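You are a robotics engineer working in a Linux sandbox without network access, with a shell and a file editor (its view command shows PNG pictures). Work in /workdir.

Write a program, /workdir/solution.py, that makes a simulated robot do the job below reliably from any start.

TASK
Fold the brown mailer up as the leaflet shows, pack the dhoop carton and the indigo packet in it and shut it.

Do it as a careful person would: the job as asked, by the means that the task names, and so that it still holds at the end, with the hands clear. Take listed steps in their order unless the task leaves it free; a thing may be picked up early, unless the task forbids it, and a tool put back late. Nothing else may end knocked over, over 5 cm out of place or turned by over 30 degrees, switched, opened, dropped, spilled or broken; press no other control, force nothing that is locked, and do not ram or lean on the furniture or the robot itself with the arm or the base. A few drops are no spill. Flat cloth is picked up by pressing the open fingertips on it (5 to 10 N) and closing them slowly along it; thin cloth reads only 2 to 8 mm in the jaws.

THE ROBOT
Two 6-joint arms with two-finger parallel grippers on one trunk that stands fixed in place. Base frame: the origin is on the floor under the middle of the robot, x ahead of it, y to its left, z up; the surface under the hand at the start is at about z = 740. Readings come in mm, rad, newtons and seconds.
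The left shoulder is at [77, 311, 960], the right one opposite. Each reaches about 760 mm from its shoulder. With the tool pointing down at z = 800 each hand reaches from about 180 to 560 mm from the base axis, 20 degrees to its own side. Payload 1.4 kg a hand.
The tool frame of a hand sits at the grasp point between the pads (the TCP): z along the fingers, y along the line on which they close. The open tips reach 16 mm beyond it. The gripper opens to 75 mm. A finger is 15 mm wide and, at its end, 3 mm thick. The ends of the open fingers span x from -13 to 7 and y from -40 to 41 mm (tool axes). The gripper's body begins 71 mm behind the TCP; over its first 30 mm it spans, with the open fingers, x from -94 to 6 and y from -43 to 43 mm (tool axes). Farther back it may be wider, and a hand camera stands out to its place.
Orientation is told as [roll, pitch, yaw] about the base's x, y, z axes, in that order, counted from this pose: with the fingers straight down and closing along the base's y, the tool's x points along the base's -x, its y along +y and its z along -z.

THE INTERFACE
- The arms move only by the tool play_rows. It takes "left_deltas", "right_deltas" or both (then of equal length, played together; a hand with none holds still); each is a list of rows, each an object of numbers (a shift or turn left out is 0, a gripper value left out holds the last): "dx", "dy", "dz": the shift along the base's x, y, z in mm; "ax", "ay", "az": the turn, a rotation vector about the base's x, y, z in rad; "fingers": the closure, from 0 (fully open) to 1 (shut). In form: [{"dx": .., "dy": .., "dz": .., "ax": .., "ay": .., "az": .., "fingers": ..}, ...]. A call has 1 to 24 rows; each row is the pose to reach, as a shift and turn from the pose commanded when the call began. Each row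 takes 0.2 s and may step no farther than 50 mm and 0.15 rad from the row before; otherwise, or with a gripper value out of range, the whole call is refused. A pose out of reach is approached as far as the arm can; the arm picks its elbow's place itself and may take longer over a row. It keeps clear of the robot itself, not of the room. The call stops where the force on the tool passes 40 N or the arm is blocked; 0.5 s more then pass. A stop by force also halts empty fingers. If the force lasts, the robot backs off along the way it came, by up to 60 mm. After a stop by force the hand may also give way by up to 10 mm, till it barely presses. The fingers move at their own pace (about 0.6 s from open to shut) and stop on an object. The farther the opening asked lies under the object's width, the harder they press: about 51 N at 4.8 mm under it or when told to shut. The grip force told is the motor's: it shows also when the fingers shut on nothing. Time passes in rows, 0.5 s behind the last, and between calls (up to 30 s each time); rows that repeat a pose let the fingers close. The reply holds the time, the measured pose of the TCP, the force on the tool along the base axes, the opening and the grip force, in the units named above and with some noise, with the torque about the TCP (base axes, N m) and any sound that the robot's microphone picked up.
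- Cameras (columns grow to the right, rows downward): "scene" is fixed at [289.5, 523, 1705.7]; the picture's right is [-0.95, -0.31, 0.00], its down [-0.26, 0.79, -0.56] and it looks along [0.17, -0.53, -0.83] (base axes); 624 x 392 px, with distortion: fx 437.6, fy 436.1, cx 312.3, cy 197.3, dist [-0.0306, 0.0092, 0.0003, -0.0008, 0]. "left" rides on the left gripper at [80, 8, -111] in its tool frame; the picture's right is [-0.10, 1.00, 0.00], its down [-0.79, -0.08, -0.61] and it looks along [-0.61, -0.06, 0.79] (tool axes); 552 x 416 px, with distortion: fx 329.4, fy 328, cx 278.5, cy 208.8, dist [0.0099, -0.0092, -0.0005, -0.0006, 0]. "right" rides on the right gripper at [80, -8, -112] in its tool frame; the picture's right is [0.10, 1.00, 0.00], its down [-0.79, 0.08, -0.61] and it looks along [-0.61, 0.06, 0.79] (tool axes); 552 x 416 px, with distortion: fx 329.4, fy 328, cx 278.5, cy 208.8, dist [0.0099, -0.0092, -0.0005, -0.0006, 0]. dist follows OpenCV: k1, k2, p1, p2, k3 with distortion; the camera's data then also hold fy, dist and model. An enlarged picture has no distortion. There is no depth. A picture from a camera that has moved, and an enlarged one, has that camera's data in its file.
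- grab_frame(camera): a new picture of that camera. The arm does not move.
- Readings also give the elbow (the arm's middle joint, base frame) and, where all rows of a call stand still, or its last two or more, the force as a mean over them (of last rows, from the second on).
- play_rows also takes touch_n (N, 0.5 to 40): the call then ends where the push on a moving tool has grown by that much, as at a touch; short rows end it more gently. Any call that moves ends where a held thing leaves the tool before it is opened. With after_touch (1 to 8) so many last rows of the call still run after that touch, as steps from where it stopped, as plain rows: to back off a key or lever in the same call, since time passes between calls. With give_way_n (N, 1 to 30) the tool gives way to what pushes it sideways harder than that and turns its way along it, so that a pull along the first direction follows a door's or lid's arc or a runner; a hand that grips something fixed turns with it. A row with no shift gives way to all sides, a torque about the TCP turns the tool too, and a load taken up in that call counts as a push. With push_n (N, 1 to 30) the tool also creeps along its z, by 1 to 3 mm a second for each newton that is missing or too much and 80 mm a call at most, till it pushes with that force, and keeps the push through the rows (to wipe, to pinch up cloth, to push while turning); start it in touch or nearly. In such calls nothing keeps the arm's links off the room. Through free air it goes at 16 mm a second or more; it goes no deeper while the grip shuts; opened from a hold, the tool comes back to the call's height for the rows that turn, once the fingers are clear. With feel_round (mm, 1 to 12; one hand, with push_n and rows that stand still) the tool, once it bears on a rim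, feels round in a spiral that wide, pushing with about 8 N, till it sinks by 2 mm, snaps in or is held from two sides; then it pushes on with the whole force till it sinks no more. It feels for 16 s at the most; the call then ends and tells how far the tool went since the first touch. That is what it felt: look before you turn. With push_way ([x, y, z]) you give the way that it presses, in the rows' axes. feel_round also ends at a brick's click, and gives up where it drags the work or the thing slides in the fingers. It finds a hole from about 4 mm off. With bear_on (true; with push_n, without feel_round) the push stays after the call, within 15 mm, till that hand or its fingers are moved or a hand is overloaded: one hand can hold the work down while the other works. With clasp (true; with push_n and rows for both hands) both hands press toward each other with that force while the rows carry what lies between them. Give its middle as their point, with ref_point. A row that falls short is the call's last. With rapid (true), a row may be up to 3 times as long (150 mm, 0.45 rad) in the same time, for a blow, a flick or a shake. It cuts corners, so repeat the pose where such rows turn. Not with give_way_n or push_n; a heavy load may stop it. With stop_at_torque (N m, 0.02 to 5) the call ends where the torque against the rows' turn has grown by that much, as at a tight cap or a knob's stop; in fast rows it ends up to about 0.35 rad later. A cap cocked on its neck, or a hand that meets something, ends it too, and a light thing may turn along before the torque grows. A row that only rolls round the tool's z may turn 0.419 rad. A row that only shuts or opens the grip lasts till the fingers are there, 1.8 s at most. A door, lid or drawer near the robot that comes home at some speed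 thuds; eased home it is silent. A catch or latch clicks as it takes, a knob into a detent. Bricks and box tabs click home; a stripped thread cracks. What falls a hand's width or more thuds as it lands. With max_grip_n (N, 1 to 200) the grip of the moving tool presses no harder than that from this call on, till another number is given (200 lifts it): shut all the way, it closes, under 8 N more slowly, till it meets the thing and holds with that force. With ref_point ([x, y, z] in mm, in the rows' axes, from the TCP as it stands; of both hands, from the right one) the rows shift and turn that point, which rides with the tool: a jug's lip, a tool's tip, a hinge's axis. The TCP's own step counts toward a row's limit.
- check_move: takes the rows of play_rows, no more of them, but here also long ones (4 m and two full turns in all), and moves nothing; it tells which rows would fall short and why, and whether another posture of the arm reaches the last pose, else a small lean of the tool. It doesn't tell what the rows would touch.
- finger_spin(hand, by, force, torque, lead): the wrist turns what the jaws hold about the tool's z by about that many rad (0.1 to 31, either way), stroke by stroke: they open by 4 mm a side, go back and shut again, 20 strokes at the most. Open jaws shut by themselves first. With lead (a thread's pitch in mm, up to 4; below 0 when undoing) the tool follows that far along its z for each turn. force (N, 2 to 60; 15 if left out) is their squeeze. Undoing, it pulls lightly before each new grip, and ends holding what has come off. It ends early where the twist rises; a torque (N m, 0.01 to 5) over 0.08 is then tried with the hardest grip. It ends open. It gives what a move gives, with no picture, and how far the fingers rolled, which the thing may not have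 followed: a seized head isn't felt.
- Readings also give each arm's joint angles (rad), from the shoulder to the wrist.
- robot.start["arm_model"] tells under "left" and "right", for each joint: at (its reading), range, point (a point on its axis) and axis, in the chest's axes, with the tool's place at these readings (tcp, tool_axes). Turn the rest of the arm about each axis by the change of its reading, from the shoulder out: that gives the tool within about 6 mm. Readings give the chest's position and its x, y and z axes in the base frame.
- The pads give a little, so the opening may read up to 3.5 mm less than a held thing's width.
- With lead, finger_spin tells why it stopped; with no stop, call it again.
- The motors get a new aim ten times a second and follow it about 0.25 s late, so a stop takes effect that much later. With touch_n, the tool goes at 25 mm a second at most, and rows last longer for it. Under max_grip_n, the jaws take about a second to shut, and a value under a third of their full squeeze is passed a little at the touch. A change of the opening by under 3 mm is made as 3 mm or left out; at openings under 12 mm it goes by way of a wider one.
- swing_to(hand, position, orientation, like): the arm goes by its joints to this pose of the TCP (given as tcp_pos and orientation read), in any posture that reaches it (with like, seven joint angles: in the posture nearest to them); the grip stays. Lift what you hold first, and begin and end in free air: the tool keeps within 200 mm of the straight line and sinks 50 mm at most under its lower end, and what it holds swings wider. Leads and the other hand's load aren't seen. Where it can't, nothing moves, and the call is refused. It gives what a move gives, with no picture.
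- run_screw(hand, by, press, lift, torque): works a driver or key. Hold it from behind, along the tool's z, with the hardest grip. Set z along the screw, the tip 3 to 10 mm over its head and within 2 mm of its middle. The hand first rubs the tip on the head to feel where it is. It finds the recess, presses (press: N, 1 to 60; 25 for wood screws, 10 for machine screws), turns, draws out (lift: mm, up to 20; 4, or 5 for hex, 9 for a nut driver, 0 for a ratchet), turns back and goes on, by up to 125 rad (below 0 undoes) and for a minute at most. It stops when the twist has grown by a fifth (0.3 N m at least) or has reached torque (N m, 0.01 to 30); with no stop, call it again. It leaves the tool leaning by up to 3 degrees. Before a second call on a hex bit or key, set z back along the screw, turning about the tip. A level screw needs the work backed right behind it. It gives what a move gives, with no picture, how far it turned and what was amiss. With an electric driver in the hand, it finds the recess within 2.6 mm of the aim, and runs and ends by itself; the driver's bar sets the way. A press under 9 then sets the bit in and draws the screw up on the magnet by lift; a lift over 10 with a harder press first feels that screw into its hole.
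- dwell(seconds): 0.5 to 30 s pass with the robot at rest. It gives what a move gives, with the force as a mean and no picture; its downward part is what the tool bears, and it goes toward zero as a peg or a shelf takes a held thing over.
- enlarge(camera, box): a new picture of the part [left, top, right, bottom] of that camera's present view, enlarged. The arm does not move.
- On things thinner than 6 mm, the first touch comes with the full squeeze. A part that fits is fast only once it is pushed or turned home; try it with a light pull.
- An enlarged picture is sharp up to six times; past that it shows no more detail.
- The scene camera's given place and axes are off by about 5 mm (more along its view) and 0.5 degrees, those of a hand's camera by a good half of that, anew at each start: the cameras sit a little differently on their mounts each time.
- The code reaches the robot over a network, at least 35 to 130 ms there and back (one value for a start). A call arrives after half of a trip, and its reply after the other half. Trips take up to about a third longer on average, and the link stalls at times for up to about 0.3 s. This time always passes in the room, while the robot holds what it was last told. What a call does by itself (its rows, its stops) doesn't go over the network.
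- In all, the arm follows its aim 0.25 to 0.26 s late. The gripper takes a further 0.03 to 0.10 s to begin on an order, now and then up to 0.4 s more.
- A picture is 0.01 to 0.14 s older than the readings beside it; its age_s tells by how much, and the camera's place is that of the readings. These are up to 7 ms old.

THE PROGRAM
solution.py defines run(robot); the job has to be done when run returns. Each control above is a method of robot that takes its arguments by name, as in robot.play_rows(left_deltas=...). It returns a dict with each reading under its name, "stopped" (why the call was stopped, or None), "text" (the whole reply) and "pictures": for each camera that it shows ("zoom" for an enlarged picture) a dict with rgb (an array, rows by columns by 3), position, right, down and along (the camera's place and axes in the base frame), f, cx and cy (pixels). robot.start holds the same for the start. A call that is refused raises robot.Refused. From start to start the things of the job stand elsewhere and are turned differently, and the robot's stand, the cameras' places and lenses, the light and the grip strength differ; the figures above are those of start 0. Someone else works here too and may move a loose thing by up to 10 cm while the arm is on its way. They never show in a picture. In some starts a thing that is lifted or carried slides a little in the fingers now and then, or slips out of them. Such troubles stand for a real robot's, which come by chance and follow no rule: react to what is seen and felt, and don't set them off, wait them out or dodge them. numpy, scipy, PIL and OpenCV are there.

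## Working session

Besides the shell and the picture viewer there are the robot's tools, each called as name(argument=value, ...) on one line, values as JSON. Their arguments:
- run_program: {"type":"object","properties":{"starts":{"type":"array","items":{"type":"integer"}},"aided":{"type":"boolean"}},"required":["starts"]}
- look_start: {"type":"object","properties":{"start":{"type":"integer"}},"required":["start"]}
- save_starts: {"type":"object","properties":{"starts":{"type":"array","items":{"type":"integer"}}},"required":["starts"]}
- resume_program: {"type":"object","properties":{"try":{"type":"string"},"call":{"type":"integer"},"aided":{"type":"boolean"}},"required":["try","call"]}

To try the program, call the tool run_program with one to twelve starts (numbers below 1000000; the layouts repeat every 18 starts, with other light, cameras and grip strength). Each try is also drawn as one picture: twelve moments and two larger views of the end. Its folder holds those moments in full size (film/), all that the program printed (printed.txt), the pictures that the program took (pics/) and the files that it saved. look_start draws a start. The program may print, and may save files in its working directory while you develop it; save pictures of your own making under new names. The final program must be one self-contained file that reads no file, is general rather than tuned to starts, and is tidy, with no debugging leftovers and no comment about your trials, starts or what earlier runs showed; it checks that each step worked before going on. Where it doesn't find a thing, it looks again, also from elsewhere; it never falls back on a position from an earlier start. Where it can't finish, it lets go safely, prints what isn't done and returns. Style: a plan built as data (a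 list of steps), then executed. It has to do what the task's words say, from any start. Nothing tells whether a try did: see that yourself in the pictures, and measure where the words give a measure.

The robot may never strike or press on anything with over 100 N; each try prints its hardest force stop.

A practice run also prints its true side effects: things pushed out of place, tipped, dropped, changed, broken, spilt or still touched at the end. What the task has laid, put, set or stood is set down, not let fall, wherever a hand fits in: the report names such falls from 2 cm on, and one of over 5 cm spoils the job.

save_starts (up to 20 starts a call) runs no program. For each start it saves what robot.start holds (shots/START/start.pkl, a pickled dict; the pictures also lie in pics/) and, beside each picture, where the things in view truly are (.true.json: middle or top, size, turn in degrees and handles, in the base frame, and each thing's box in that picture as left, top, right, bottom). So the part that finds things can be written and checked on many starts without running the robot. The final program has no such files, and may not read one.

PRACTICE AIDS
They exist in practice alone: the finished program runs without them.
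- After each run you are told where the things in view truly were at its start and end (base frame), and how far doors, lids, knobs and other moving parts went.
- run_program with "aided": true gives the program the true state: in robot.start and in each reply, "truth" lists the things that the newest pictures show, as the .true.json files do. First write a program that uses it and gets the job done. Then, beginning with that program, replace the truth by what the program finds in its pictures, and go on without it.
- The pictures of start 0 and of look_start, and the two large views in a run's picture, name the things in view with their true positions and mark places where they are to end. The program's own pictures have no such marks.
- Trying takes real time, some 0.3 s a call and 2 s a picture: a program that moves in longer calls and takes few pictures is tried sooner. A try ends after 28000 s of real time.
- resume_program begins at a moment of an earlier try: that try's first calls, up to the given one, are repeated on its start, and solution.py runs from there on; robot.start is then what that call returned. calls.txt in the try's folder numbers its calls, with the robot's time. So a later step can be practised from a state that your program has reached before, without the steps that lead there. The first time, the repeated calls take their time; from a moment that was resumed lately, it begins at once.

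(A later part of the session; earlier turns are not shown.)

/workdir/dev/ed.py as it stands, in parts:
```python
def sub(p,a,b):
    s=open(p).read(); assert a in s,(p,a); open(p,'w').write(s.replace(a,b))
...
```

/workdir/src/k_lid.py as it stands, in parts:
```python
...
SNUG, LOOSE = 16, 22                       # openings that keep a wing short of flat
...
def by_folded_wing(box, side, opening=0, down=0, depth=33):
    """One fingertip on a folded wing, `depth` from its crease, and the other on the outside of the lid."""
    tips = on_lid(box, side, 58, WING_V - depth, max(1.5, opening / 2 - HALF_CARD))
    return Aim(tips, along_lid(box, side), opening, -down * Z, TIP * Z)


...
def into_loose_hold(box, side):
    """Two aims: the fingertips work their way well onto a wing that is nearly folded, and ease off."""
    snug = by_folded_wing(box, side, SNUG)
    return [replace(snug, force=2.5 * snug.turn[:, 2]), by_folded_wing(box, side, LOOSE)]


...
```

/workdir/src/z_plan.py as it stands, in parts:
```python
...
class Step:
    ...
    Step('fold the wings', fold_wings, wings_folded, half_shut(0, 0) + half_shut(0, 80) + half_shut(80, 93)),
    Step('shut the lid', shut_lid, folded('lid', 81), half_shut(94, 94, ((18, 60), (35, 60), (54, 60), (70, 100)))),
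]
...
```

resume_program(try="runs/143_start181", call=379, aided=true)

```text
start 181: the program ran to its end; ended at 888 s after 94 calls; force stops 0; side effects: none; picture: runs/145_start181/film.png
truly, at the start (base frame, mm): brown mailer middle [332.0, 98.0, 741.0], turned -103.0 degrees; dhoop carton middle [603.0, 239.0, 749.0], turned 90.0 degrees; brown mailer inside top [336.0, 97.0, 743.0], turned -103.0 degrees; indigo packet middle [561.0, -287.0, 751.0], turned -27.0 degrees; brown mailer left inner wall middle [377.0, 290.0, 741.0], turned to 0.0 degrees (shut 90.0, open 0.0); brown mailer left wall top middle [369.0, 256.0, 741.0], turned to 0.0 degrees (shut 90.0, open 0.0); brown mailer left front ear middle [273.0, 231.0, 741.0], turned to -0.0 degrees (shut 90.0, open 0.0); brown mailer left outer wall middle [361.0, 221.0, 741.0], turned to -0.0 degrees (shut 90.0, open 0.0); brown mailer right inner wall middle [286.0, -93.0, 741.0], turned to 0.0 degrees (shut 90.0, open 0.0); yellow t-shirt middle [444.0, -760.0, 742.0], its own corners (two of the hem, then the upper outer ends) [[239.0, -911.0, 742.0], [240.0, -610.0, 743.0], [546.0, -530.0, 743.0], [546.0, -991.0, 743.0]], the middle of its top edge [625.0, -760.0, 742.0], 100% lying open; brown mailer left back ear middle [444.0, 190.0, 741.0], turned to 0.0 degrees (shut 90.0, open 0.0)
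truly, at the end (base frame, mm): brown mailer middle [458.0, -30.0, 741.0], turned -77.0 degrees; brown mailer left wall top middle [438.0, 58.0, 807.0], turned to 88.7 degrees (shut 90.0, open 0.0); brown mailer right wall top middle [478.0, -118.0, 807.0], turned to 88.6 degrees (shut 90.0, open 0.0); brown mailer left lid wing middle [442.0, 48.0, 780.0], turned to 96.7 degrees (shut 90.0, open 0.0); brown mailer left outer wall middle [437.0, 61.0, 774.0], turned to 89.6 degrees (shut 90.0, open 0.0); brown mailer left inner wall middle [439.0, 55.0, 775.0], turned to 90.7 degrees (shut 90.0, open 0.0); brown mailer left front ear middle [407.0, 51.0, 773.0], turned to 89.5 degrees (shut 90.0, open 0.0); brown mailer lid middle [459.0, -30.0, 804.0], turned to 91.3 degrees (shut 90.0, open 0.0); brown mailer right lid wing middle [477.0, -108.0, 780.0], turned to 94.2 degrees (shut 90.0, open 0.0); brown mailer right front ear middle [447.0, -125.0, 773.0], turned to 89.5 degrees (shut 90.0, open 0.0); brown mailer right inner wall middle [478.0, -114.0, 775.0], turned to 90.8 degrees (shut 90.0, open 0.0); brown mailer right outer wall middle [479.0, -121.0, 774.0], turned to 89.6 degrees (shut 90.0, open 0.0); brown mailer front wall middle [403.0, -42.0, 774.0], turned to 89.2 degrees (shut 90.0, open 0.0); brown mailer tuck flap middle [406.0, -42.0, 773.0], turned to 88.4 degrees (shut 90.0, open 0.0); brown mailer back wall middle [513.0, -17.0, 774.0], turned to 91.2 degrees (shut 90.0, open 0.0); mailer leaflet middle [777.0, 19.0, 873.0], turned -87.0 degrees
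truly, parts that move: brown mailer left inner wall turns from 90 (shut) to 0 (open) degrees: 0 at the start, 0 to 90.7 on the way, 90.7 at the end; brown mailer left wall top turns from 90 (shut) to 0 (open) degrees: 0 at the start, 0 to 88.8 on the way, 88.7 at the end; brown mailer left front ear turns from 90 (shut) to 0 (open) degrees: -0 at the start, -0 to 89.5 on the way, 89.5 at the end; brown mailer left outer wall turns from 90 (shut) to 0 (open) degrees: -0 at the start, -0 to 89.6 on the way, 89.6 at the end; brown mailer right inner wall turns from 90 (shut) to 0 (open) degrees: 0 at the start, 0 to 90.8 on the way, 90.8 at the end; brown mailer left back ear turns from 90 (shut) to 0 (open) degrees: 0 at the start, 0 to 0 on the way, 0 at the end; brown mailer left lid wing turns from 90 (shut) to 0 (open) degrees: 0.8 at the start, -0.3 to 137.7 on the way, 96.7 at the end; brown mailer lid turns from 90 (shut) to 0 (open) degrees: 38 at the start, 7.2 to 91.3 on the way, 91.3 at the end
```

```bash
cd /workdir && ./rl3 0 500 runs/145_start181 60
```

```text
== fold the wings call 379 t=745 real 0
 443,-2,0 y-2.3 L=14 T=47 | 381 l [35,66,132] F [-5,-1,1] w2.2 g53
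 443,-2,0 y-2.3 L=14 T=47 | 383 r [12,-241,224] F [-1,1,-1] w74.9 g0
 443,-2,-0 y-2.3 L=14 T=47 | 385 r [36,-193,145] F [1,0,1] w59.8 g0
 443,-2,-0 y-2.3 L=14 T=47 | 387 r [83,-116,138] F [-1,0,1] w54.7 g0
 446,2,-0 y-1.7 L=14 T=47 rw=144 | 389 r [31,-55,119] F [0,-2,0] w22.0 g0 l [38,69,132] F [-3,1,1] w2.2 g53
 446,3,0 y-2.4 L=13 T=47 rw=143 | 391 l [37,69,129] F [-2,-1,0] w36.2 g0
 445,4,-0 y-2.8 L=13 T=47 rw=143 | 393 l [30,156,149] F [-4,-3,0] w36.2 g0
 446,5,0 y-2.9 L=13 T=47 rw=143 | 395 l [81,116,136] F [-1,-1,0] w55.3 g0
 429,17,-0 y19.1 L=13 T=47 rw=108 | 397 l [29,50,120] F [0,0,-1] w22.0 g0 r [35,-52,127] F [-5,-2,3] w22.3 g0
 425,20,-0 y18.1 L=12 T=47 rw=82 | 399 r [4,-51,111] F [1,-1,-1] w74.9 g0
 425,20,-0 y18.5 L=12 T=47 rw=81 | 401 r [12,-240,228] F [-9,2,-3] w59.8 g0
 425,20,-0 y18.5 L=12 T=47 rw=81 | 403 r [-29,-91,193] F [-2,-2,0] w74.9 g0
 look 404 fold_wings q0.57 n233 err[1.7 0.2 -0.7] 425,20,-0 y18.5 L=12(+4) T=47 lw=1(+141) rw=81
!! fold the wings: the left hand is not on its wing
 look 412 take_stock q0.69 n574 err[0.2 0.6 -0.1] 424,21,-0 y18.6 L=8 T=47 rw=81(+16)
 424,21,-0 y18.6 L=8 T=47 rw=81 | 414 l [0,98,196] F [1,1,-1] w74.9 g0 r [-58,-73,193] F [2,0,1] w74.9 g0
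 look 416 crease_wings/raise_lid q0.69 n556 err[0.9 1.5 -0.1] 424,21,-0 y18.6 L=8 T=47 rw=81(+3)
 424,21,-0 y18.6 L=8 T=47 rw=81 | 420 l [41,73,129] F [-1,2,1] w59.8 g0
 424,20,0 y18.6 L=7 T=47 rw=81 | 422 l [45,70,132] F [0,0,0] w2.3 g53
 447,-3,-0 y-0.4 L=41 T=47 rw=88 | 424 l [48,33,116] F [-2,0,4] w2.3 g53 r [-77,-241,218] F [0,1,-1] w74.9 g0
 447,-3,-0 y-0.5 L=41 T=47 rw=88 | 426 r [-32,-90,197] F [-3,0,0] w74.9 g0
 look 427 crease_wings/raise_lid q0.92 n226 err[1.7 -0.3 -0.1] 447,-3,-0 y-0.5 L=41(-3) T=47(+3) rw=88
 446,-5,0 y-0.1 L=15 T=47 rw=81 | 429 l [36,69,130] F [-1,0,1] w2.3 g53
 447,-5,0 y-0.1 L=15 T=47 rw=81 | 431 r [12,-241,223] F [0,1,-1] w74.9 g0
 447,-5,0 y-0.1 L=14 T=47 rw=81 | 433 r [35,-192,145] F [1,0,0] w59.8 g0
 447,-5,0 y-0.1 L=14 T=47 rw=81 | 435 r [36,-106,122] F [-2,1,1] w54.7 g0
 446,-5,0 y-0.5 L=14 T=47 rw=150 | 437 r [29,-51,120] F [1,-1,0] w21.8 g1 l [37,69,130] F [0,0,2] w2.3 g53
 446,-5,-0 y-0.6 L=14 T=47 rw=150 | 439 l [35,69,130] F [-2,0,0] w36.4 g0
 446,-4,-0 y-0.6 L=14 T=47 rw=150 | 441 l [34,155,150] F [1,0,-1] w36.4 g0
 446,-4,-0 y-1.1 L=14 T=47 rw=150 | 443 l [82,117,138] F [0,1,1] w55.3 g0
 450,-12,-0 y-0.6 L=14 T=46 lw=138 rw=154 | 445 l [33,53,120] F [1,1,0] w21.8 g1 r [31,-51,120] F [1,0,0] w22.3 g0
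 450,-12,-0 y-1.1 L=14 T=46 lw=137 rw=96 | 447 r [5,-51,112] F [2,-1,-1] w74.9 g0
 448,-17,0 y-1.7 L=14 T=46 lw=131 rw=96 | 449 r [13,-239,228] F [6,-2,2] w59.8 g0
 448,-17,-0 y-1.6 L=14 T=46 lw=130 rw=96 | 451 r [-30,-91,196] F [-2,0,-1] w74.9 g0
 look 452 fold_wings q0.74 n256 err[1.6 0.6 0.5] 448,-17,0 y-1.6 B=91(+3) L=14(-4) T=46 lw=130(+3) rw=96
== shut the lid call 452 t=840 real 198
 look 458 shut_lid/tuck_flap_in q0.85 n187 err[-0.5 -0.9 0.2] 460,-29,-0 y13.4 B=91(+3) L=71(-5) T=103(-3) lw=134(+21) rw=94
 look 473 shut_lid q0.82 n433 err[1.0 0.9 -0.1] 458,-30,-0 y12.9 L=91 lw=97(-3) rw=94(+4)
end real 274
```

```bash
cd /workdir && python3 - <<'E'
import sys; sys.path.insert(0,'dev')
from ed import *
p='src/k_lid.py'
sub(p,'''    """Two aims: the fingertips work their way well onto a wing that is nearly folded, and ease off."""
    snug = by_folded_wing(box, side, SNUG)
    return [replace(snug, force=2.5 * snug.turn[:, 2]), by_folded_wing(box, side, LOOSE)]
''','''    """Three aims: the fingertips work their way well onto a wing that is nearly folded, and ease off."""
    snug = by_folded_wing(box, side, SNUG)
    return [replace(snug, force=2.5 * snug.turn[:, 2]), snug, by_folded_wing(box, side, LOOSE)]
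''')
sub('src/z_plan.py','''    Step('shut the lid', shut_lid''','''    Step('shut the lid', shut_lid''')
E
./b spy=2 in=wings moves=1; OMP_NUM_THREADS=1 timeout 500 python3 dev/dry2.py 0 5 2>&1 | tail -5; ./b spy=2 in=wings moves=1
```

```text
--- 5: 303 calls 
  see that the indigo packet is out of the way: [put (180, 15, 0) [ 480. -360.  740.] 0]
  fold up the front wall: [lim lj4 1]
  pack the dhoop carton: [put (180, 15, 0) [385.   0. 743.] 0]
  pack the indigo packet: [put (0, 15, 0) [385.   0. 761.] 0]
```

run_program(starts=[186,187,188,189,190,191,192,193,194,195,196,197], aided=true)

```text
start 186: the program ran to its end; ended at 843 s after 440 calls; force stops 0; side effects: none; picture: runs/146_start186/film.png
truly, at the start (base frame, mm): brown mailer middle [378.0, -69.0, 741.0], turned -117.0 degrees; dhoop carton middle [303.0, 172.0, 749.0], turned 167.0 degrees; brown mailer inside top [381.0, -71.0, 743.0], turned -117.0 degrees; indigo packet middle [615.0, -457.0, 751.0], turned -168.0 degrees; brown mailer left front ear middle [351.0, 73.0, 741.0], turned to -0.0 degrees (shut 90.0, open 0.0); brown mailer front wall middle [298.0, -29.0, 741.0], turned to 0.0 degrees (shut 90.0, open 0.0); brown mailer left outer wall middle [434.0, 44.0, 741.0], turned to -0.0 degrees (shut 90.0, open 0.0); brown mailer left wall top middle [450.0, 76.0, 741.0], turned to 0.0 degrees (shut 90.0, open 0.0); brown mailer left inner wall middle [466.0, 107.0, 741.0], turned to 0.0 degrees (shut 90.0, open 0.0); brown mailer left back ear middle [508.0, -5.0, 741.0], turned to 0.0 degrees (shut 90.0, open 0.0); brown mailer right front ear middle [248.0, -133.0, 741.0], turned to -0.0 degrees (shut 90.0, open 0.0); brown mailer back wall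 middle [458.0, -109.0, 741.0], turned to -0.0 degrees (shut 90.0, open 0.0); brown mailer right outer wall middle [322.0, -182.0, 741.0], turned to -0.0 degrees (shut 90.0, open 0.0); brown mailer left lid wing middle [583.0, -53.0, 741.0], turned to 0.0 degrees (shut 90.0, open 0.0); brown mailer right wall top middle [306.0, -214.0, 741.0], turned to 0.0 degrees (shut 90.0, open 0.0); brown mailer right back ear middle [405.0, -211.0, 741.0], turned to 0.0 degrees (shut 90.0, open 0.0)
truly, at the end (base frame, mm): brown mailer middle [446.0, -6.0, 741.0], turned -93.0 degrees; brown mailer right wall top middle [442.0, -96.0, 807.0], turned to 88.9 degrees (shut 90.0, open 0.0); brown mailer left wall top middle [451.0, 84.0, 807.0], turned to 87.9 degrees (shut 90.0, open 0.0); brown mailer right lid wing middle [444.0, -87.0, 780.0], turned to 93.2 degrees (shut 90.0, open 0.0); brown mailer left lid wing middle [451.0, 73.0, 780.0], turned to 97.1 degrees (shut 90.0, open 0.0); brown mailer right inner wall middle [442.0, -92.0, 775.0], turned to 90.5 degrees (shut 90.0, open 0.0); brown mailer lid middle [447.0, -6.0, 804.0], turned to 91.3 degrees (shut 90.0, open 0.0); brown mailer right outer wall middle [442.0, -99.0, 774.0], turned to 89.6 degrees (shut 90.0, open 0.0); brown mailer right front ear middle [410.0, -94.0, 773.0], turned to 89.5 degrees (shut 90.0, open 0.0); brown mailer left front ear middle [419.0, 86.0, 773.0], turned to 89.5 degrees (shut 90.0, open 0.0); brown mailer left inner wall middle [450.0, 80.0, 775.0], turned to 91.5 degrees (shut 90.0, open 0.0); brown mailer left outer wall middle [451.0, 88.0, 774.0], turned to 89.6 degrees (shut 90.0, open 0.0); brown mailer front wall middle [390.0, -3.0, 774.0], turned to 89.2 degrees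 (shut 90.0, open 0.0); brown mailer tuck flap middle [393.0, -3.0, 773.0], turned to 88.3 degrees (shut 90.0, open 0.0); brown mailer back wall middle [502.0, -8.0, 774.0], turned to 91.1 degrees (shut 90.0, open 0.0); mailer leaflet middle [781.0, -21.0, 873.0], turned -94.0 degrees
truly, parts that move: brown mailer left front ear turns from 90 (shut) to 0 (open) degrees: -0 at the start, -6.7 to 144.4 on the way, 89.5 at the end; brown mailer front wall turns from 90 (shut) to 0 (open) degrees: 0 at the start, -1 to 139.3 on the way, 89.2 at the end; brown mailer left outer wall turns from 90 (shut) to 0 (open) degrees: -0 at the start, -4.7 to 90.5 on the way, 89.6 at the end; brown mailer left wall top turns from 90 (shut) to 0 (open) degrees: 0 at the start, 0 to 96.8 on the way, 87.9 at the end; brown mailer left inner wall turns from 90 (shut) to 0 (open) degrees: 0 at the start, 0 to 107.4 on the way, 91.5 at the end; brown mailer left back ear turns from 90 (shut) to 0 (open) degrees: 0 at the start, -17.2 to 144.9 on the way, 89.5 at the end; brown mailer right front ear turns from 90 (shut) to 0 (open) degrees: -0 at the start, -6.7 to 145.6 on the way, 89.5 at the end; brown mailer back wall turns from 90 (shut) to 0 (open) degrees: -0 at the start, -0.4 to 143.9 on the way, 91.1 at the end

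start 187: the program ran to its end; ended at 785 s after 420 calls; force stops 0; side effects: none; picture: runs/146_start187/film.png
truly, at the start (base frame, mm): brown mailer middle [373.0, -28.0, 741.0], turned -92.0 degrees; dhoop carton middle [501.0, 294.0, 749.0], turned 176.0 degrees; brown mailer inside top [377.0, -28.0, 743.0], turned -92.0 degrees; indigo packet middle [449.0, -332.0, 751.0], turned 78.0 degrees; brown mailer right inner wall middle [366.0, -225.0, 741.0], turned to 0.0 degrees (shut 90.0, open 0.0); brown mailer left inner wall middle [379.0, 169.0, 741.0], turned to 0.0 degrees (shut 90.0, open 0.0); brown mailer right wall top middle [368.0, -190.0, 741.0], turned to 0.0 degrees (shut 90.0, open 0.0); brown mailer left wall top middle [378.0, 134.0, 741.0], turned to 0.0 degrees (shut 90.0, open 0.0); brown mailer right front ear middle [281.0, -140.0, 741.0], turned to -0.0 degrees (shut 90.0, open 0.0); brown mailer left front ear middle [289.0, 90.0, 741.0], turned to -0.0 degrees (shut 90.0, open 0.0); brown mailer right outer wall middle [369.0, -154.0, 741.0], turned to -0.0 degrees (shut 90.0, open 0.0); brown mailer left outer wall middle [377.0, 98.0, 741.0], turned to -0.0 degrees (shut 90.0, open 0.0)
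truly, at the end (base frame, mm): brown mailer middle [446.0, 10.0, 741.0], turned -90.0 degrees; brown mailer right wall top middle [446.0, -81.0, 807.0], turned to 89.0 degrees (shut 90.0, open 0.0); brown mailer left wall top middle [446.0, 100.0, 807.0], turned to 88.5 degrees (shut 90.0, open 0.0); brown mailer right lid wing middle [447.0, -71.0, 780.0], turned to 94.1 degrees (shut 90.0, open 0.0); brown mailer left lid wing middle [447.0, 88.0, 780.0], turned to 97.5 degrees (shut 90.0, open 0.0); brown mailer lid middle [446.0, 10.0, 804.0], turned to 91.3 degrees (shut 90.0, open 0.0); brown mailer right front ear middle [414.0, -81.0, 773.0], turned to 89.5 degrees (shut 90.0, open 0.0); brown mailer right inner wall middle [446.0, -77.0, 775.0], turned to 90.3 degrees (shut 90.0, open 0.0); brown mailer right outer wall middle [446.0, -84.0, 774.0], turned to 89.6 degrees (shut 90.0, open 0.0); brown mailer left front ear middle [414.0, 100.0, 773.0], turned to 89.5 degrees (shut 90.0, open 0.0); brown mailer left inner wall middle [446.0, 96.0, 775.0], turned to 90.9 degrees (shut 90.0, open 0.0); brown mailer left outer wall middle [446.0, 103.0, 774.0], turned to 89.6 degrees (shut 90.0, open 0.0); brown mailer front wall middle [389.0, 9.0, 774.0], turned to 89.2 degrees (shut 90.0, open 0.0); brown mailer tuck flap middle [392.0, 9.0, 773.0], turned to 88.4 degrees (shut 90.0, open 0.0); brown mailer back wall middle [502.0, 10.0, 774.0], turned to 91.2 degrees (shut 90.0, open 0.0); mailer leaflet middle [771.0, 61.0, 873.0], turned -92.0 degrees
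truly, parts that move: brown mailer right inner wall turns from 90 (shut) to 0 (open) degrees: 0 at the start, 0 to 108.2 on the way, 90.3 at the end; brown mailer left inner wall turns from 90 (shut) to 0 (open) degrees: 0 at the start, 0 to 111.1 on the way, 90.9 at the end; brown mailer right wall top turns from 90 (shut) to 0 (open) degrees: 0 at the start, 0 to 94.7 on the way, 89 at the end; brown mailer left wall top turns from 90 (shut) to 0 (open) degrees: 0 at the start, -0.5 to 96.6 on the way, 88.5 at the end; brown mailer right front ear turns from 90 (shut) to 0 (open) degrees: -0 at the start, -6.7 to 145.5 on the way, 89.5 at the end; brown mailer left front ear turns from 90 (shut) to 0 (open) degrees: -0 at the start, -6.7 to 144.8 on the way, 89.5 at the end; brown mailer right outer wall turns from 90 (shut) to 0 (open) degrees: -0 at the start, -4.9 to 90.5 on the way, 89.6 at the end; brown mailer left outer wall turns from 90 (shut) to 0 (open) degrees: -0 at the start, -4.9 to 90.5 on the way, 89.6 at the end

start 188: the program ran to its end; ended at 788 s after 415 calls; force stops 0; side effects: none; picture: runs/146_start188/film.png
truly, at the start (base frame, mm): brown mailer middle [393.0, 162.0, 741.0], turned -66.0 degrees; dhoop carton middle [454.0, 437.0, 749.0], turned -128.0 degrees; brown mailer inside top [396.0, 163.0, 743.0], turned -66.0 degrees; indigo packet middle [619.0, -247.0, 751.0], turned -129.0 degrees; brown mailer left inner wall middle [312.0, 342.0, 741.0], turned to 0.0 degrees (shut 90.0, open 0.0); brown mailer left wall top middle [326.0, 309.0, 741.0], turned to 0.0 degrees (shut 90.0, open 0.0); brown mailer left outer wall middle [341.0, 277.0, 741.0], turned to -0.0 degrees (shut 90.0, open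 0.0); brown mailer left front ear middle [265.0, 231.0, 741.0], turned to -0.0 degrees (shut 90.0, open 0.0); brown mailer left back ear middle [425.0, 303.0, 741.0], turned to 0.0 degrees (shut 90.0, open 0.0); yellow t-shirt middle [494.0, -710.0, 742.0], its own corners (two of the hem, then the upper outer ends) [[289.0, -861.0, 742.0], [290.0, -560.0, 743.0], [596.0, -480.0, 743.0], [596.0, -941.0, 743.0]], the middle of its top edge [675.0, -710.0, 742.0], 100% lying open; brown mailer left lid wing middle [510.0, 331.0, 741.0], turned to 0.0 degrees (shut 90.0, open 0.0)
truly, at the end (base frame, mm): brown mailer middle [435.0, -3.0, 741.0], turned -88.0 degrees; brown mailer left wall top middle [432.0, 88.0, 807.0], turned to 88.7 degrees (shut 90.0, open 0.0); brown mailer right wall top middle [438.0, -93.0, 807.0], turned to 89.3 degrees (shut 90.0, open 0.0); brown mailer left lid wing middle [434.0, 77.0, 780.0], turned to 96.1 degrees (shut 90.0, open 0.0); brown mailer right lid wing middle [439.0, -83.0, 780.0], turned to 94.5 degrees (shut 90.0, open 0.0); brown mailer left inner wall middle [432.0, 84.0, 775.0], turned to 90.7 degrees (shut 90.0, open 0.0); brown mailer left outer wall middle [432.0, 91.0, 774.0], turned to 89.6 degrees (shut 90.0, open 0.0); brown mailer left front ear middle [400.0, 86.0, 773.0], turned to 89.5 degrees (shut 90.0, open 0.0); brown mailer lid middle [435.0, -3.0, 804.0], turned to 91.3 degrees (shut 90.0, open 0.0); brown mailer right front ear middle [407.0, -94.0, 773.0], turned to 89.5 degrees (shut 90.0, open 0.0); brown mailer right inner wall middle [438.0, -89.0, 775.0], turned to 90.1 degrees (shut 90.0, open 0.0); brown mailer right outer wall middle [439.0, -96.0, 774.0], turned to 89.6 degrees (shut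 90.0, open 0.0); brown mailer front wall middle [378.0, -5.0, 774.0], turned to 89.2 degrees (shut 90.0, open 0.0); brown mailer tuck flap middle [381.0, -5.0, 773.0], turned to 88.3 degrees (shut 90.0, open 0.0); brown mailer back wall middle [491.0, -1.0, 774.0], turned to 91.1 degrees (shut 90.0, open 0.0); mailer leaflet middle [837.0, 177.0, 873.0], turned -92.0 degrees
truly, parts that move: brown mailer left inner wall turns from 90 (shut) to 0 (open) degrees: 0 at the start, 0 to 106.9 on the way, 90.7 at the end; brown mailer left wall top turns from 90 (shut) to 0 (open) degrees: 0 at the start, -0.9 to 97 on the way, 88.7 at the end; brown mailer left outer wall turns from 90 (shut) to 0 (open) degrees: -0 at the start, -5.3 to 90.4 on the way, 89.6 at the end; brown mailer left front ear turns from 90 (shut) to 0 (open) degrees: -0 at the start, -6.4 to 144.8 on the way, 89.5 at the end; brown mailer left back ear turns from 90 (shut) to 0 (open) degrees: 0 at the start, -18.4 to 145 on the way, 89.5 at the end; brown mailer left lid wing turns from 90 (shut) to 0 (open) degrees: 0 at the start, -2.4 to 154.9 on the way, 96.1 at the end; brown mailer front wall turns from 90 (shut) to 0 (open) degrees: 0 at the start, -1.2 to 139.2 on the way, 89.2 at the end; brown mailer right front ear turns from 90 (shut) to 0 (open) degrees: -0 at the start, -6.4 to 145.1 on the way, 89.5 at the end

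start 189: the program ran to its end; ended at 831 s after 460 calls; force stops 0; side effects: none; picture: runs/146_start189/film.png
truly, at the start (base frame, mm): brown mailer middle [350.0, 30.0, 741.0], turned -109.0 degrees; dhoop carton middle [233.0, 365.0, 749.0], turned 153.0 degrees; brown mailer inside top [354.0, 29.0, 743.0], turned -109.0 degrees; indigo packet middle [222.0, -254.0, 751.0], turned 40.0 degrees; brown mailer right outer wall middle [308.0, -89.0, 741.0], turned to -0.0 degrees (shut 90.0, open 0.0); brown mailer right wall top middle [297.0, -123.0, 741.0], turned to 0.0 degrees (shut 90.0, open 0.0); brown mailer left front ear middle [305.0, 168.0, 741.0], turned to -0.0 degrees (shut 90.0, open 0.0); brown mailer right back ear middle [395.0, -107.0, 741.0], turned to 0.0 degrees (shut 90.0, open 0.0); brown mailer right inner wall middle [285.0, -156.0, 741.0], turned to 0.0 degrees (shut 90.0, open 0.0); brown mailer right front ear middle [229.0, -50.0, 741.0], turned to -0.0 degrees (shut 90.0, open 0.0); brown mailer left inner wall middle [415.0, 216.0, 741.0], turned to 0.0 degrees (shut 90.0, open 0.0); brown mailer left wall top middle [403.0, 183.0, 741.0], turned to 0.0 degrees (shut 90.0, open 0.0); brown mailer left outer wall middle [391.0, 149.0, 741.0], turned to -0.0 degrees (shut 90.0, open 0.0); brown mailer back wall middle [434.0, 1.0, 741.0], turned to -0.0 degrees (shut 90.0, open 0.0); brown mailer front wall middle [266.0, 59.0, 741.0], turned to 0.0 degrees (shut 90.0, open 0.0); brown mailer right lid wing middle [482.0, -128.0, 741.0], turned to 0.0 degrees (shut 90.0, open 0.0)
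truly, at the end (base frame, mm): brown mailer middle [447.0, 28.0, 741.0], turned -82.0 degrees; brown mailer left wall top middle [435.0, 117.0, 807.0], turned to 88.5 degrees (shut 90.0, open 0.0); brown mailer right wall top middle [460.0, -61.0, 807.0], turned to 89.0 degrees (shut 90.0, open 0.0); brown mailer left lid wing middle [438.0, 105.0, 781.0], turned to 99.5 degrees (shut 90.0, open 0.0); brown mailer left inner wall middle [435.0, 113.0, 775.0], turned to 90.8 degrees (shut 90.0, open 0.0); brown mailer left outer wall middle [434.0, 121.0, 774.0], turned to 89.6 degrees (shut 90.0, open 0.0); brown mailer right lid wing middle [460.0, -52.0, 780.0], turned to 93.8 degrees (shut 90.0, open 0.0); brown mailer lid middle [448.0, 28.0, 804.0], turned to 91.3 degrees (shut 90.0, open 0.0); brown mailer left front ear middle [403.0, 113.0, 773.0], turned to 89.5 degrees (shut 90.0, open 0.0); brown mailer right front ear middle [428.0, -66.0, 773.0], turned to 89.5 degrees (shut 90.0, open 0.0); brown mailer right inner wall middle [459.0, -58.0, 775.0], turned to 90.3 degrees (shut 90.0, open 0.0); brown mailer right outer wall middle [460.0, -65.0, 774.0], turned to 89.6 degrees (shut 90.0, open 0.0); brown mailer front wall middle [391.0, 20.0, 774.0], turned to 89.2 degrees (shut 90.0, open 0.0); brown mailer tuck flap middle [394.0, 20.0, 773.0], turned to 88.3 degrees (shut 90.0, open 0.0); brown mailer back wall middle [503.0, 36.0, 774.0], turned to 91.1 degrees (shut 90.0, open 0.0); mailer leaflet middle [743.0, -82.0, 873.0], turned -89.0 degrees
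truly, parts that move: brown mailer right outer wall turns from 90 (shut) to 0 (open) degrees: -0 at the start, -5.3 to 90.4 on the way, 89.6 at the end; brown mailer right wall top turns from 90 (shut) to 0 (open) degrees: 0 at the start, 0 to 90.4 on the way, 89 at the end; brown mailer left front ear turns from 90 (shut) to 0 (open) degrees: -0 at the start, -6.5 to 144.8 on the way, 89.5 at the end; brown mailer right back ear turns from 90 (shut) to 0 (open) degrees: 0 at the start, -11.9 to 144.5 on the way, 89.5 at the end; brown mailer right inner wall turns from 90 (shut) to 0 (open) degrees: 0 at the start, 0 to 106.4 on the way, 90.3 at the end; brown mailer right front ear turns from 90 (shut) to 0 (open) degrees: -0 at the start, -6.5 to 145.4 on the way, 89.5 at the end; brown mailer left inner wall turns from 90 (shut) to 0 (open) degrees: 0 at the start, 0 to 105.6 on the way, 90.8 at the end; brown mailer left wall top turns from 90 (shut) to 0 (open) degrees: 0 at the start, -1.7 to 91.2 on the way, 88.5 at the end

start 190: the program ran to its end; ended at 826 s after 433 calls; force stops 0; side effects: none; picture: runs/146_start190/film.png
truly, at the start (base frame, mm): brown mailer middle [333.0, -95.0, 741.0], turned -120.0 degrees; dhoop carton middle [526.0, 168.0, 749.0], turned -130.0 degrees; brown mailer inside top [337.0, -97.0, 743.0], turned -120.0 degrees; indigo packet middle [453.0, -432.0, 751.0], turned 76.0 degrees; brown mailer right back ear middle [352.0, -239.0, 741.0], turned to 0.0 degrees (shut 90.0, open 0.0); brown mailer right lid wing middle [433.0, -276.0, 741.0], turned to 0.0 degrees (shut 90.0, open 0.0); brown mailer right inner wall middle [235.0, -266.0, 741.0], turned to 0.0 degrees (shut 90.0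, open 0.0); brown mailer right wall top middle [252.0, -236.0, 741.0], turned to 0.0 degrees (shut 90.0, open 0.0); brown mailer right outer wall middle [270.0, -205.0, 741.0], turned to -0.0 degrees (shut 90.0, open 0.0); brown mailer lid middle [486.0, -184.0, 741.0], turned to -0.0 degrees (shut 90.0, open 0.0); brown mailer back wall middle [411.0, -140.0, 741.0], turned to -0.0 degrees (shut 90.0, open 0.0); brown mailer tuck flap middle [559.0, -226.0, 741.0], turned to -0.0 degrees (shut 90.0, open 0.0); brown mailer right front ear middle [200.0, -151.0, 741.0], turned to -0.0 degrees (shut 90.0, open 0.0); brown mailer front wall middle [257.0, -51.0, 741.0], turned to 0.0 degrees (shut 90.0, open 0.0); brown mailer left lid wing middle [539.0, -92.0, 741.0], turned to 0.0 degrees (shut 90.0, open 0.0); brown mailer left back ear middle [467.0, -40.0, 741.0], turned to 0.0 degrees (shut 90.0, open 0.0)
truly, at the end (base frame, mm): brown mailer middle [459.0, -10.0, 741.0], turned -82.0 degrees; brown mailer left wall top middle [446.0, 79.0, 807.0], turned to 88.3 degrees (shut 90.0, open 0.0); brown mailer right wall top middle [471.0, -100.0, 807.0], turned to 89.1 degrees (shut 90.0, open 0.0); brown mailer left lid wing middle [449.0, 68.0, 780.0], turned to 96.2 degrees (shut 90.0, open 0.0); brown mailer right lid wing middle [471.0, -90.0, 780.0], turned to 93.6 degrees (shut 90.0, open 0.0); brown mailer lid middle [459.0, -10.0, 804.0], turned to 91.3 degrees (shut 90.0, open 0.0); brown mailer right front ear middle [440.0, -104.0, 773.0], turned to 89.5 degrees (shut 90.0, open 0.0); brown mailer left outer wall middle [446.0, 82.0, 774.0], turned to 89.6 degrees (shut 90.0, open 0.0); brown mailer left inner wall middle [447.0, 75.0, 775.0],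 turned to 91.1 degrees (shut 90.0, open 0.0); brown mailer right inner wall middle [471.0, -96.0, 775.0], turned to 90.3 degrees (shut 90.0, open 0.0); brown mailer right outer wall middle [472.0, -103.0, 774.0], turned to 89.6 degrees (shut 90.0, open 0.0); brown mailer left front ear middle [415.0, 74.0, 773.0], turned to 89.5 degrees (shut 90.0, open 0.0); brown mailer front wall middle [403.0, -18.0, 774.0], turned to 89.2 degrees (shut 90.0, open 0.0); brown mailer tuck flap middle [406.0, -18.0, 773.0], turned to 88.4 degrees (shut 90.0, open 0.0); brown mailer back wall middle [514.0, -3.0, 774.0], turned to 91.2 degrees (shut 90.0, open 0.0); mailer leaflet middle [772.0, -6.0, 873.0], turned -90.0 degrees
truly, parts that move: brown mailer right back ear turns from 90 (shut) to 0 (open) degrees: 0 at the start, -12.8 to 144.5 on the way, 89.5 at the end; brown mailer right lid wing turns from 90 (shut) to 0 (open) degrees: 0 at the start, -1.5 to 147.9 on the way, 93.6 at the end; brown mailer right inner wall turns from 90 (shut) to 0 (open) degrees: 0 at the start, 0 to 108.5 on the way, 90.3 at the end; brown mailer right wall top turns from 90 (shut) to 0 (open) degrees: 0 at the start, 0 to 94.1 on the way, 89.1 at the end; brown mailer right outer wall turns from 90 (shut) to 0 (open) degrees: -0 at the start, -4.6 to 90.4 on the way, 89.6 at the end; brown mailer lid turns from 90 (shut) to 0 (open) degrees: -0 at the start, -72.7 to 91.3 on the way, 91.3 at the end; brown mailer back wall turns from 90 (shut) to 0 (open) degrees: -0 at the start, -0.2 to 143.5 on the way, 91.2 at the end; brown mailer tuck flap turns from 90 (shut) to 0 (open) degrees: -0 at the start, -0 to 116.2 on the way, 88.4 at the end

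start 191: the program ran to its end; ended at 880 s after 462 calls; force stops 0; side effects: none; picture: runs/146_start191/film.png
truly, at the start (base frame, mm): brown mailer middle [275.0, -99.0, 741.0], turned -75.0 degrees; dhoop carton middle [391.0, 204.0, 749.0], turned -109.0 degrees; brown mailer inside top [278.0, -98.0, 743.0], turned -75.0 degrees; indigo packet middle [533.0, -332.0, 751.0], turned 0.0 degrees; brown mailer left wall top middle [232.0, 57.0, 741.0], turned to 0.0 degrees (shut 90.0, open 0.0); brown mailer left outer wall middle [241.0, 22.0, 741.0], turned to -0.0 degrees (shut 90.0, open 0.0); brown mailer left inner wall middle [222.0, 91.0, 741.0], turned to 0.0 degrees (shut 90.0, open 0.0); brown mailer left back ear middle [329.0, 35.0, 741.0], turned to 0.0 degrees (shut 90.0, open 0.0); brown mailer left front ear middle [160.0, -11.0, 741.0], turned to -0.0 degrees (shut 90.0, open 0.0); brown mailer left lid wing middle [417.0, 50.0, 741.0], turned to 0.0 degrees (shut 90.0, open 0.0); brown mailer back wall middle [361.0, -75.0, 741.0], turned to -0.0 degrees (shut 90.0, open 0.0); brown mailer front wall middle [189.0, -123.0, 741.0], turned to 0.0 degrees (shut 90.0, open 0.0); brown mailer lid middle [445.0, -52.0, 741.0], turned to -0.0 degrees (shut 90.0, open 0.0); brown mailer tuck flap middle [525.0, -30.0, 741.0], turned to -0.0 degrees (shut 90.0, open 0.0); brown mailer right back ear middle [389.0, -187.0, 741.0], turned to 0.0 degrees (shut 90.0, open 0.0); brown mailer right inner wall middle [327.0, -289.0, 741.0], turned to 0.0 degrees (shut 90.0, open 0.0)
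truly, at the end (base frame, mm): brown mailer middle [453.0, -1.0, 741.0], turned -89.0 degrees; brown mailer right wall top middle [455.0, -92.0, 807.0], turned to 89.2 degrees (shut 90.0, open 0.0); brown mailer left wall top middle [451.0, 89.0, 807.0], turned to 85.6 degrees (shut 90.0, open 0.0); brown mailer right lid wing middle [456.0, -81.0, 780.0], turned to 94.4 degrees (shut 90.0, open 0.0); brown mailer lid middle [453.0, -1.0, 804.0], turned to 91.3 degrees (shut 90.0, open 0.0); brown mailer right front ear middle [423.0, -92.0, 773.0], turned to 89.5 degrees (shut 90.0, open 0.0); brown mailer right inner wall middle [455.0, -88.0, 775.0], turned to 90.1 degrees (shut 90.0, open 0.0); brown mailer left lid wing middle [453.0, 78.0, 780.0], turned to 97.3 degrees (shut 90.0, open 0.0); brown mailer right outer wall middle [455.0, -95.0, 774.0], turned to 89.6 degrees (shut 90.0, open 0.0); brown mailer left inner wall middle [451.0, 85.0, 775.0], turned to 93.7 degrees (shut 90.0, open 0.0); brown mailer left outer wall middle [451.0, 92.0, 774.0], turned to 89.6 degrees (shut 90.0, open 0.0); brown mailer left front ear middle [419.0, 88.0, 773.0], turned to 89.5 degrees (shut 90.0, open 0.0); brown mailer front wall middle [396.0, -3.0, 774.0], turned to 89.2 degrees (shut 90.0, open 0.0); brown mailer tuck flap middle [399.0, -2.0, 773.0], turned to 88.3 degrees (shut 90.0, open 0.0); brown mailer back wall middle [509.0, 0.0, 774.0], turned to 91.1 degrees (shut 90.0, open 0.0); mailer leaflet middle [714.0, -17.0, 873.0], turned -82.0 degrees
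truly, parts that move: brown mailer left wall top turns from 90 (shut) to 0 (open) degrees: 0 at the start, 0 to 91.7 on the way, 85.6 at the end; brown mailer left outer wall turns from 90 (shut) to 0 (open) degrees: -0 at the start, -4.9 to 90.4 on the way, 89.6 at the end; brown mailer left inner wall turns from 90 (shut) to 0 (open) degrees: 0 at the start, 0 to 110 on the way, 93.7 at the end; brown mailer left back ear turns from 90 (shut) to 0 (open) degrees: 0 at the start, -18.6 to 145 on the way, 89.5 at the end; brown mailer left front ear turns from 90 (shut) to 0 (open) degrees: -0 at the start, -5.4 to 144.2 on the way, 89.5 at the end; brown mailer left lid wing turns from 90 (shut) to 0 (open) degrees: 0 at the start, -5.3 to 150.7 on the way, 97.3 at the end; brown mailer back wall turns from 90 (shut) to 0 (open) degrees: -0 at the start, -0.1 to 144.4 on the way, 91.1 at the end; brown mailer front wall turns from 90 (shut) to 0 (open) degrees: 0 at the start, -1 to 138.6 on the way, 89.2 at the end

start 192: the program ran to its end; ended at 847 s after 438 calls; force stops 0; side effects: none; picture: runs/146_start192/film.png
truly, at the start (base frame, mm): brown mailer middle [395.0, 157.0, 741.0], turned -59.0 degrees; dhoop carton middle [453.0, 440.0, 749.0], turned -148.0 degrees; brown mailer inside top [398.0, 159.0, 743.0], turned -59.0 degrees; indigo packet middle [617.0, -163.0, 751.0], turned -72.0 degrees; brown mailer left back ear middle [410.0, 301.0, 741.0], turned to 0.0 degrees (shut 90.0, open 0.0); brown mailer left outer wall middle [330.0, 265.0, 741.0], turned to -0.0 degrees (shut 90.0, open 0.0); brown mailer left wall top middle [311.0, 296.0, 741.0], turned to 0.0 degrees (shut 90.0, open 0.0); brown mailer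 left inner wall middle [293.0, 326.0, 741.0], turned to 0.0 degrees (shut 90.0, open 0.0); brown mailer left lid wing middle [491.0, 339.0, 741.0], turned to 0.0 degrees (shut 90.0, open 0.0); brown mailer left front ear middle [260.0, 211.0, 741.0], turned to -0.0 degrees (shut 90.0, open 0.0); brown mailer back wall middle [471.0, 203.0, 741.0], turned to -0.0 degrees (shut 90.0, open 0.0); brown mailer lid middle [546.0, 249.0, 741.0], turned to -0.0 degrees (shut 90.0, open 0.0); brown mailer front wall middle [319.0, 112.0, 741.0], turned to 0.0 degrees (shut 90.0, open 0.0); brown mailer right back ear middle [529.0, 104.0, 741.0], turned to 0.0 degrees (shut 90.0, open 0.0); brown mailer tuck flap middle [617.0, 292.0, 741.0], turned to -0.0 degrees (shut 90.0, open 0.0); brown mailer right outer wall middle [460.0, 49.0, 741.0], turned to -0.0 degrees (shut 90.0, open 0.0)
truly, at the end (base frame, mm): brown mailer middle [441.0, 0.0, 741.0], turned -89.0 degrees; brown mailer left wall top middle [440.0, 90.0, 807.0], turned to 87.5 degrees (shut 90.0, open 0.0); brown mailer right wall top middle [442.0, -90.0, 807.0], turned to 89.0 degrees (shut 90.0, open 0.0); brown mailer left lid wing middle [441.0, 79.0, 780.0], turned to 97.7 degrees (shut 90.0, open 0.0); brown mailer right lid wing middle [443.0, -81.0, 780.0], turned to 94.1 degrees (shut 90.0, open 0.0); brown mailer lid middle [441.0, 0.0, 804.0], turned to 91.3 degrees (shut 90.0, open 0.0); brown mailer left inner wall middle [440.0, 86.0, 775.0], turned to 91.9 degrees (shut 90.0, open 0.0); brown mailer left outer wall middle [440.0, 93.0, 774.0], turned to 89.6 degrees (shut 90.0, open 0.0); brown mailer left front ear middle [408.0, 89.0, 773.0], turned to 89.5 degrees (shut 90.0, open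 0.0); brown mailer right front ear middle [411.0, -91.0, 773.0], turned to 89.5 degrees (shut 90.0, open 0.0); brown mailer right inner wall middle [442.0, -87.0, 775.0], turned to 90.4 degrees (shut 90.0, open 0.0); brown mailer right outer wall middle [443.0, -94.0, 774.0], turned to 89.6 degrees (shut 90.0, open 0.0); brown mailer front wall middle [384.0, -1.0, 774.0], turned to 89.3 degrees (shut 90.0, open 0.0); brown mailer tuck flap middle [387.0, -1.0, 773.0], turned to 88.3 degrees (shut 90.0, open 0.0); brown mailer back wall middle [497.0, 1.0, 774.0], turned to 91.1 degrees (shut 90.0, open 0.0); mailer leaflet middle [785.0, 109.0, 873.0], turned -91.0 degrees
truly, parts that move: brown mailer left back ear turns from 90 (shut) to 0 (open) degrees: 0 at the start, -13.3 to 144.7 on the way, 89.5 at the end; brown mailer left outer wall turns from 90 (shut) to 0 (open) degrees: -0 at the start, -5.4 to 90.4 on the way, 89.6 at the end; brown mailer left wall top turns from 90 (shut) to 0 (open) degrees: 0 at the start, -0.5 to 97.1 on the way, 87.5 at the end; brown mailer left inner wall turns from 90 (shut) to 0 (open) degrees: 0 at the start, 0 to 108.4 on the way, 91.9 at the end; brown mailer left lid wing turns from 90 (shut) to 0 (open) degrees: 0 at the start, -4.3 to 154.8 on the way, 97.7 at the end; brown mailer left front ear turns from 90 (shut) to 0 (open) degrees: -0 at the start, -5.9 to 145.1 on the way, 89.5 at the end; brown mailer back wall turns from 90 (shut) to 0 (open) degrees: -0 at the start, -0.2 to 142.5 on the way, 91.1 at the end; brown mailer lid turns from 90 (shut) to 0 (open) degrees: -0 at the start, -72.3 to 91.3 on the way, 91.3 at the end

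start 193: the program ran to its end; ended at 830 s after 457 calls; force stops 0; side effects: none; picture: runs/146_start193/film.png
truly, at the start (base frame, mm): brown mailer middle [398.0, 63.0, 741.0], turned -79.0 degrees; dhoop carton middle [610.0, 297.0, 749.0], turned -57.0 degrees; brown mailer inside top [402.0, 63.0, 743.0], turned -79.0 degrees; indigo packet middle [539.0, -246.0, 751.0], turned -125.0 degrees; brown mailer left inner wall middle [360.0, 256.0, 741.0], turned to 0.0 degrees (shut 90.0, open 0.0); brown mailer left wall top middle [367.0, 221.0, 741.0], turned to 0.0 degrees (shut 90.0, open 0.0); brown mailer right inner wall middle [437.0, -131.0, 741.0], turned to 0.0 degrees (shut 90.0, open 0.0); brown mailer left outer wall middle [374.0, 186.0, 741.0], turned to -0.0 degrees (shut 90.0, open 0.0); brown mailer left back ear middle [462.0, 193.0, 741.0], turned to 0.0 degrees (shut 90.0, open 0.0); brown mailer left front ear middle [290.0, 158.0, 741.0], turned to -0.0 degrees (shut 90.0, open 0.0); brown mailer right wall top middle [430.0, -96.0, 741.0], turned to 0.0 degrees (shut 90.0, open 0.0); brown mailer right front ear middle [335.0, -67.0, 741.0], turned to -0.0 degrees (shut 90.0, open 0.0); yellow t-shirt middle [494.0, -760.0, 742.0], its own corners (two of the hem, then the upper outer ends) [[289.0, -911.0, 742.0], [290.0, -610.0, 743.0], [596.0, -530.0, 743.0], [596.0, -991.0, 743.0]], the middle of its top edge [675.0, -760.0, 742.0], 100% lying open
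truly, at the end (base frame, mm): brown mailer middle [435.0, 10.0, 741.0], turned -83.0 degrees; brown mailer left wall top middle [424.0, 99.0, 807.0], turned to 88.1 degrees (shut 90.0, open 0.0); brown mailer right wall top middle [445.0, -80.0, 807.0], turned to 88.7 degrees (shut 90.0, open 0.0); brown mailer left lid wing middle [427.0, 88.0, 780.0], turned to 98.9 degrees (shut 90.0, open 0.0); brown mailer right lid wing middle [445.0, -70.0, 780.0], turned to 94.2 degrees (shut 90.0, open 0.0); brown mailer left inner wall middle [425.0, 96.0, 775.0], turned to 91.3 degrees (shut 90.0, open 0.0); brown mailer left outer wall middle [424.0, 103.0, 774.0], turned to 89.6 degrees (shut 90.0, open 0.0); brown mailer lid middle [435.0, 10.0, 804.0], turned to 91.3 degrees (shut 90.0, open 0.0); brown mailer right front ear middle [414.0, -83.0, 773.0], turned to 89.5 degrees (shut 90.0, open 0.0); brown mailer left front ear middle [393.0, 96.0, 773.0], turned to 89.5 degrees (shut 90.0, open 0.0); brown mailer right inner wall middle [445.0, -76.0, 775.0], turned to 90.6 degrees (shut 90.0, open 0.0); brown mailer right outer wall middle [446.0, -83.0, 774.0], turned to 89.6 degrees (shut 90.0, open 0.0); brown mailer front wall middle [378.0, 3.0, 774.0], turned to 89.2 degrees (shut 90.0, open 0.0); brown mailer tuck flap middle [381.0, 4.0, 773.0], turned to 88.4 degrees (shut 90.0, open 0.0); brown mailer back wall middle [490.0, 16.0, 774.0], turned to 91.2 degrees (shut 90.0, open 0.0); mailer leaflet middle [820.0, 130.0, 873.0], turned -85.0 degrees
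truly, parts that move: brown mailer left inner wall turns from 90 (shut) to 0 (open) degrees: 0 at the start, 0 to 105.7 on the way, 91.3 at the end; brown mailer left wall top turns from 90 (shut) to 0 (open) degrees: 0 at the start, -0.8 to 90.7 on the way, 88.1 at the end; brown mailer right inner wall turns from 90 (shut) to 0 (open) degrees: 0 at the start, 0 to 110.6 on the way, 90.6 at the end; brown mailer left outer wall turns from 90 (shut) to 0 (open) degrees: -0 at the start, -4.9 to 90.5 on the way, 89.6 at the end; brown mailer left back ear turns from 90 (shut) to 0 (open) degrees: 0 at the start, -13.2 to 144.7 on the way, 89.5 at the end; brown mailer left front ear turns from 90 (shut) to 0 (open) degrees: -0 at the start, -6.7 to 144.8 on the way, 89.5 at the end; brown mailer right wall top turns from 90 (shut) to 0 (open) degrees: 0 at the start, 0 to 90.1 on the way, 88.7 at the end; brown mailer right front ear turns from 90 (shut) to 0 (open) degrees: -0 at the start, -6.7 to 145.4 on the way, 89.5 at the end

start 194: the program ran to its end; ended at 765 s after 415 calls; force stops 0; side effects: none; picture: runs/146_start194/film.png
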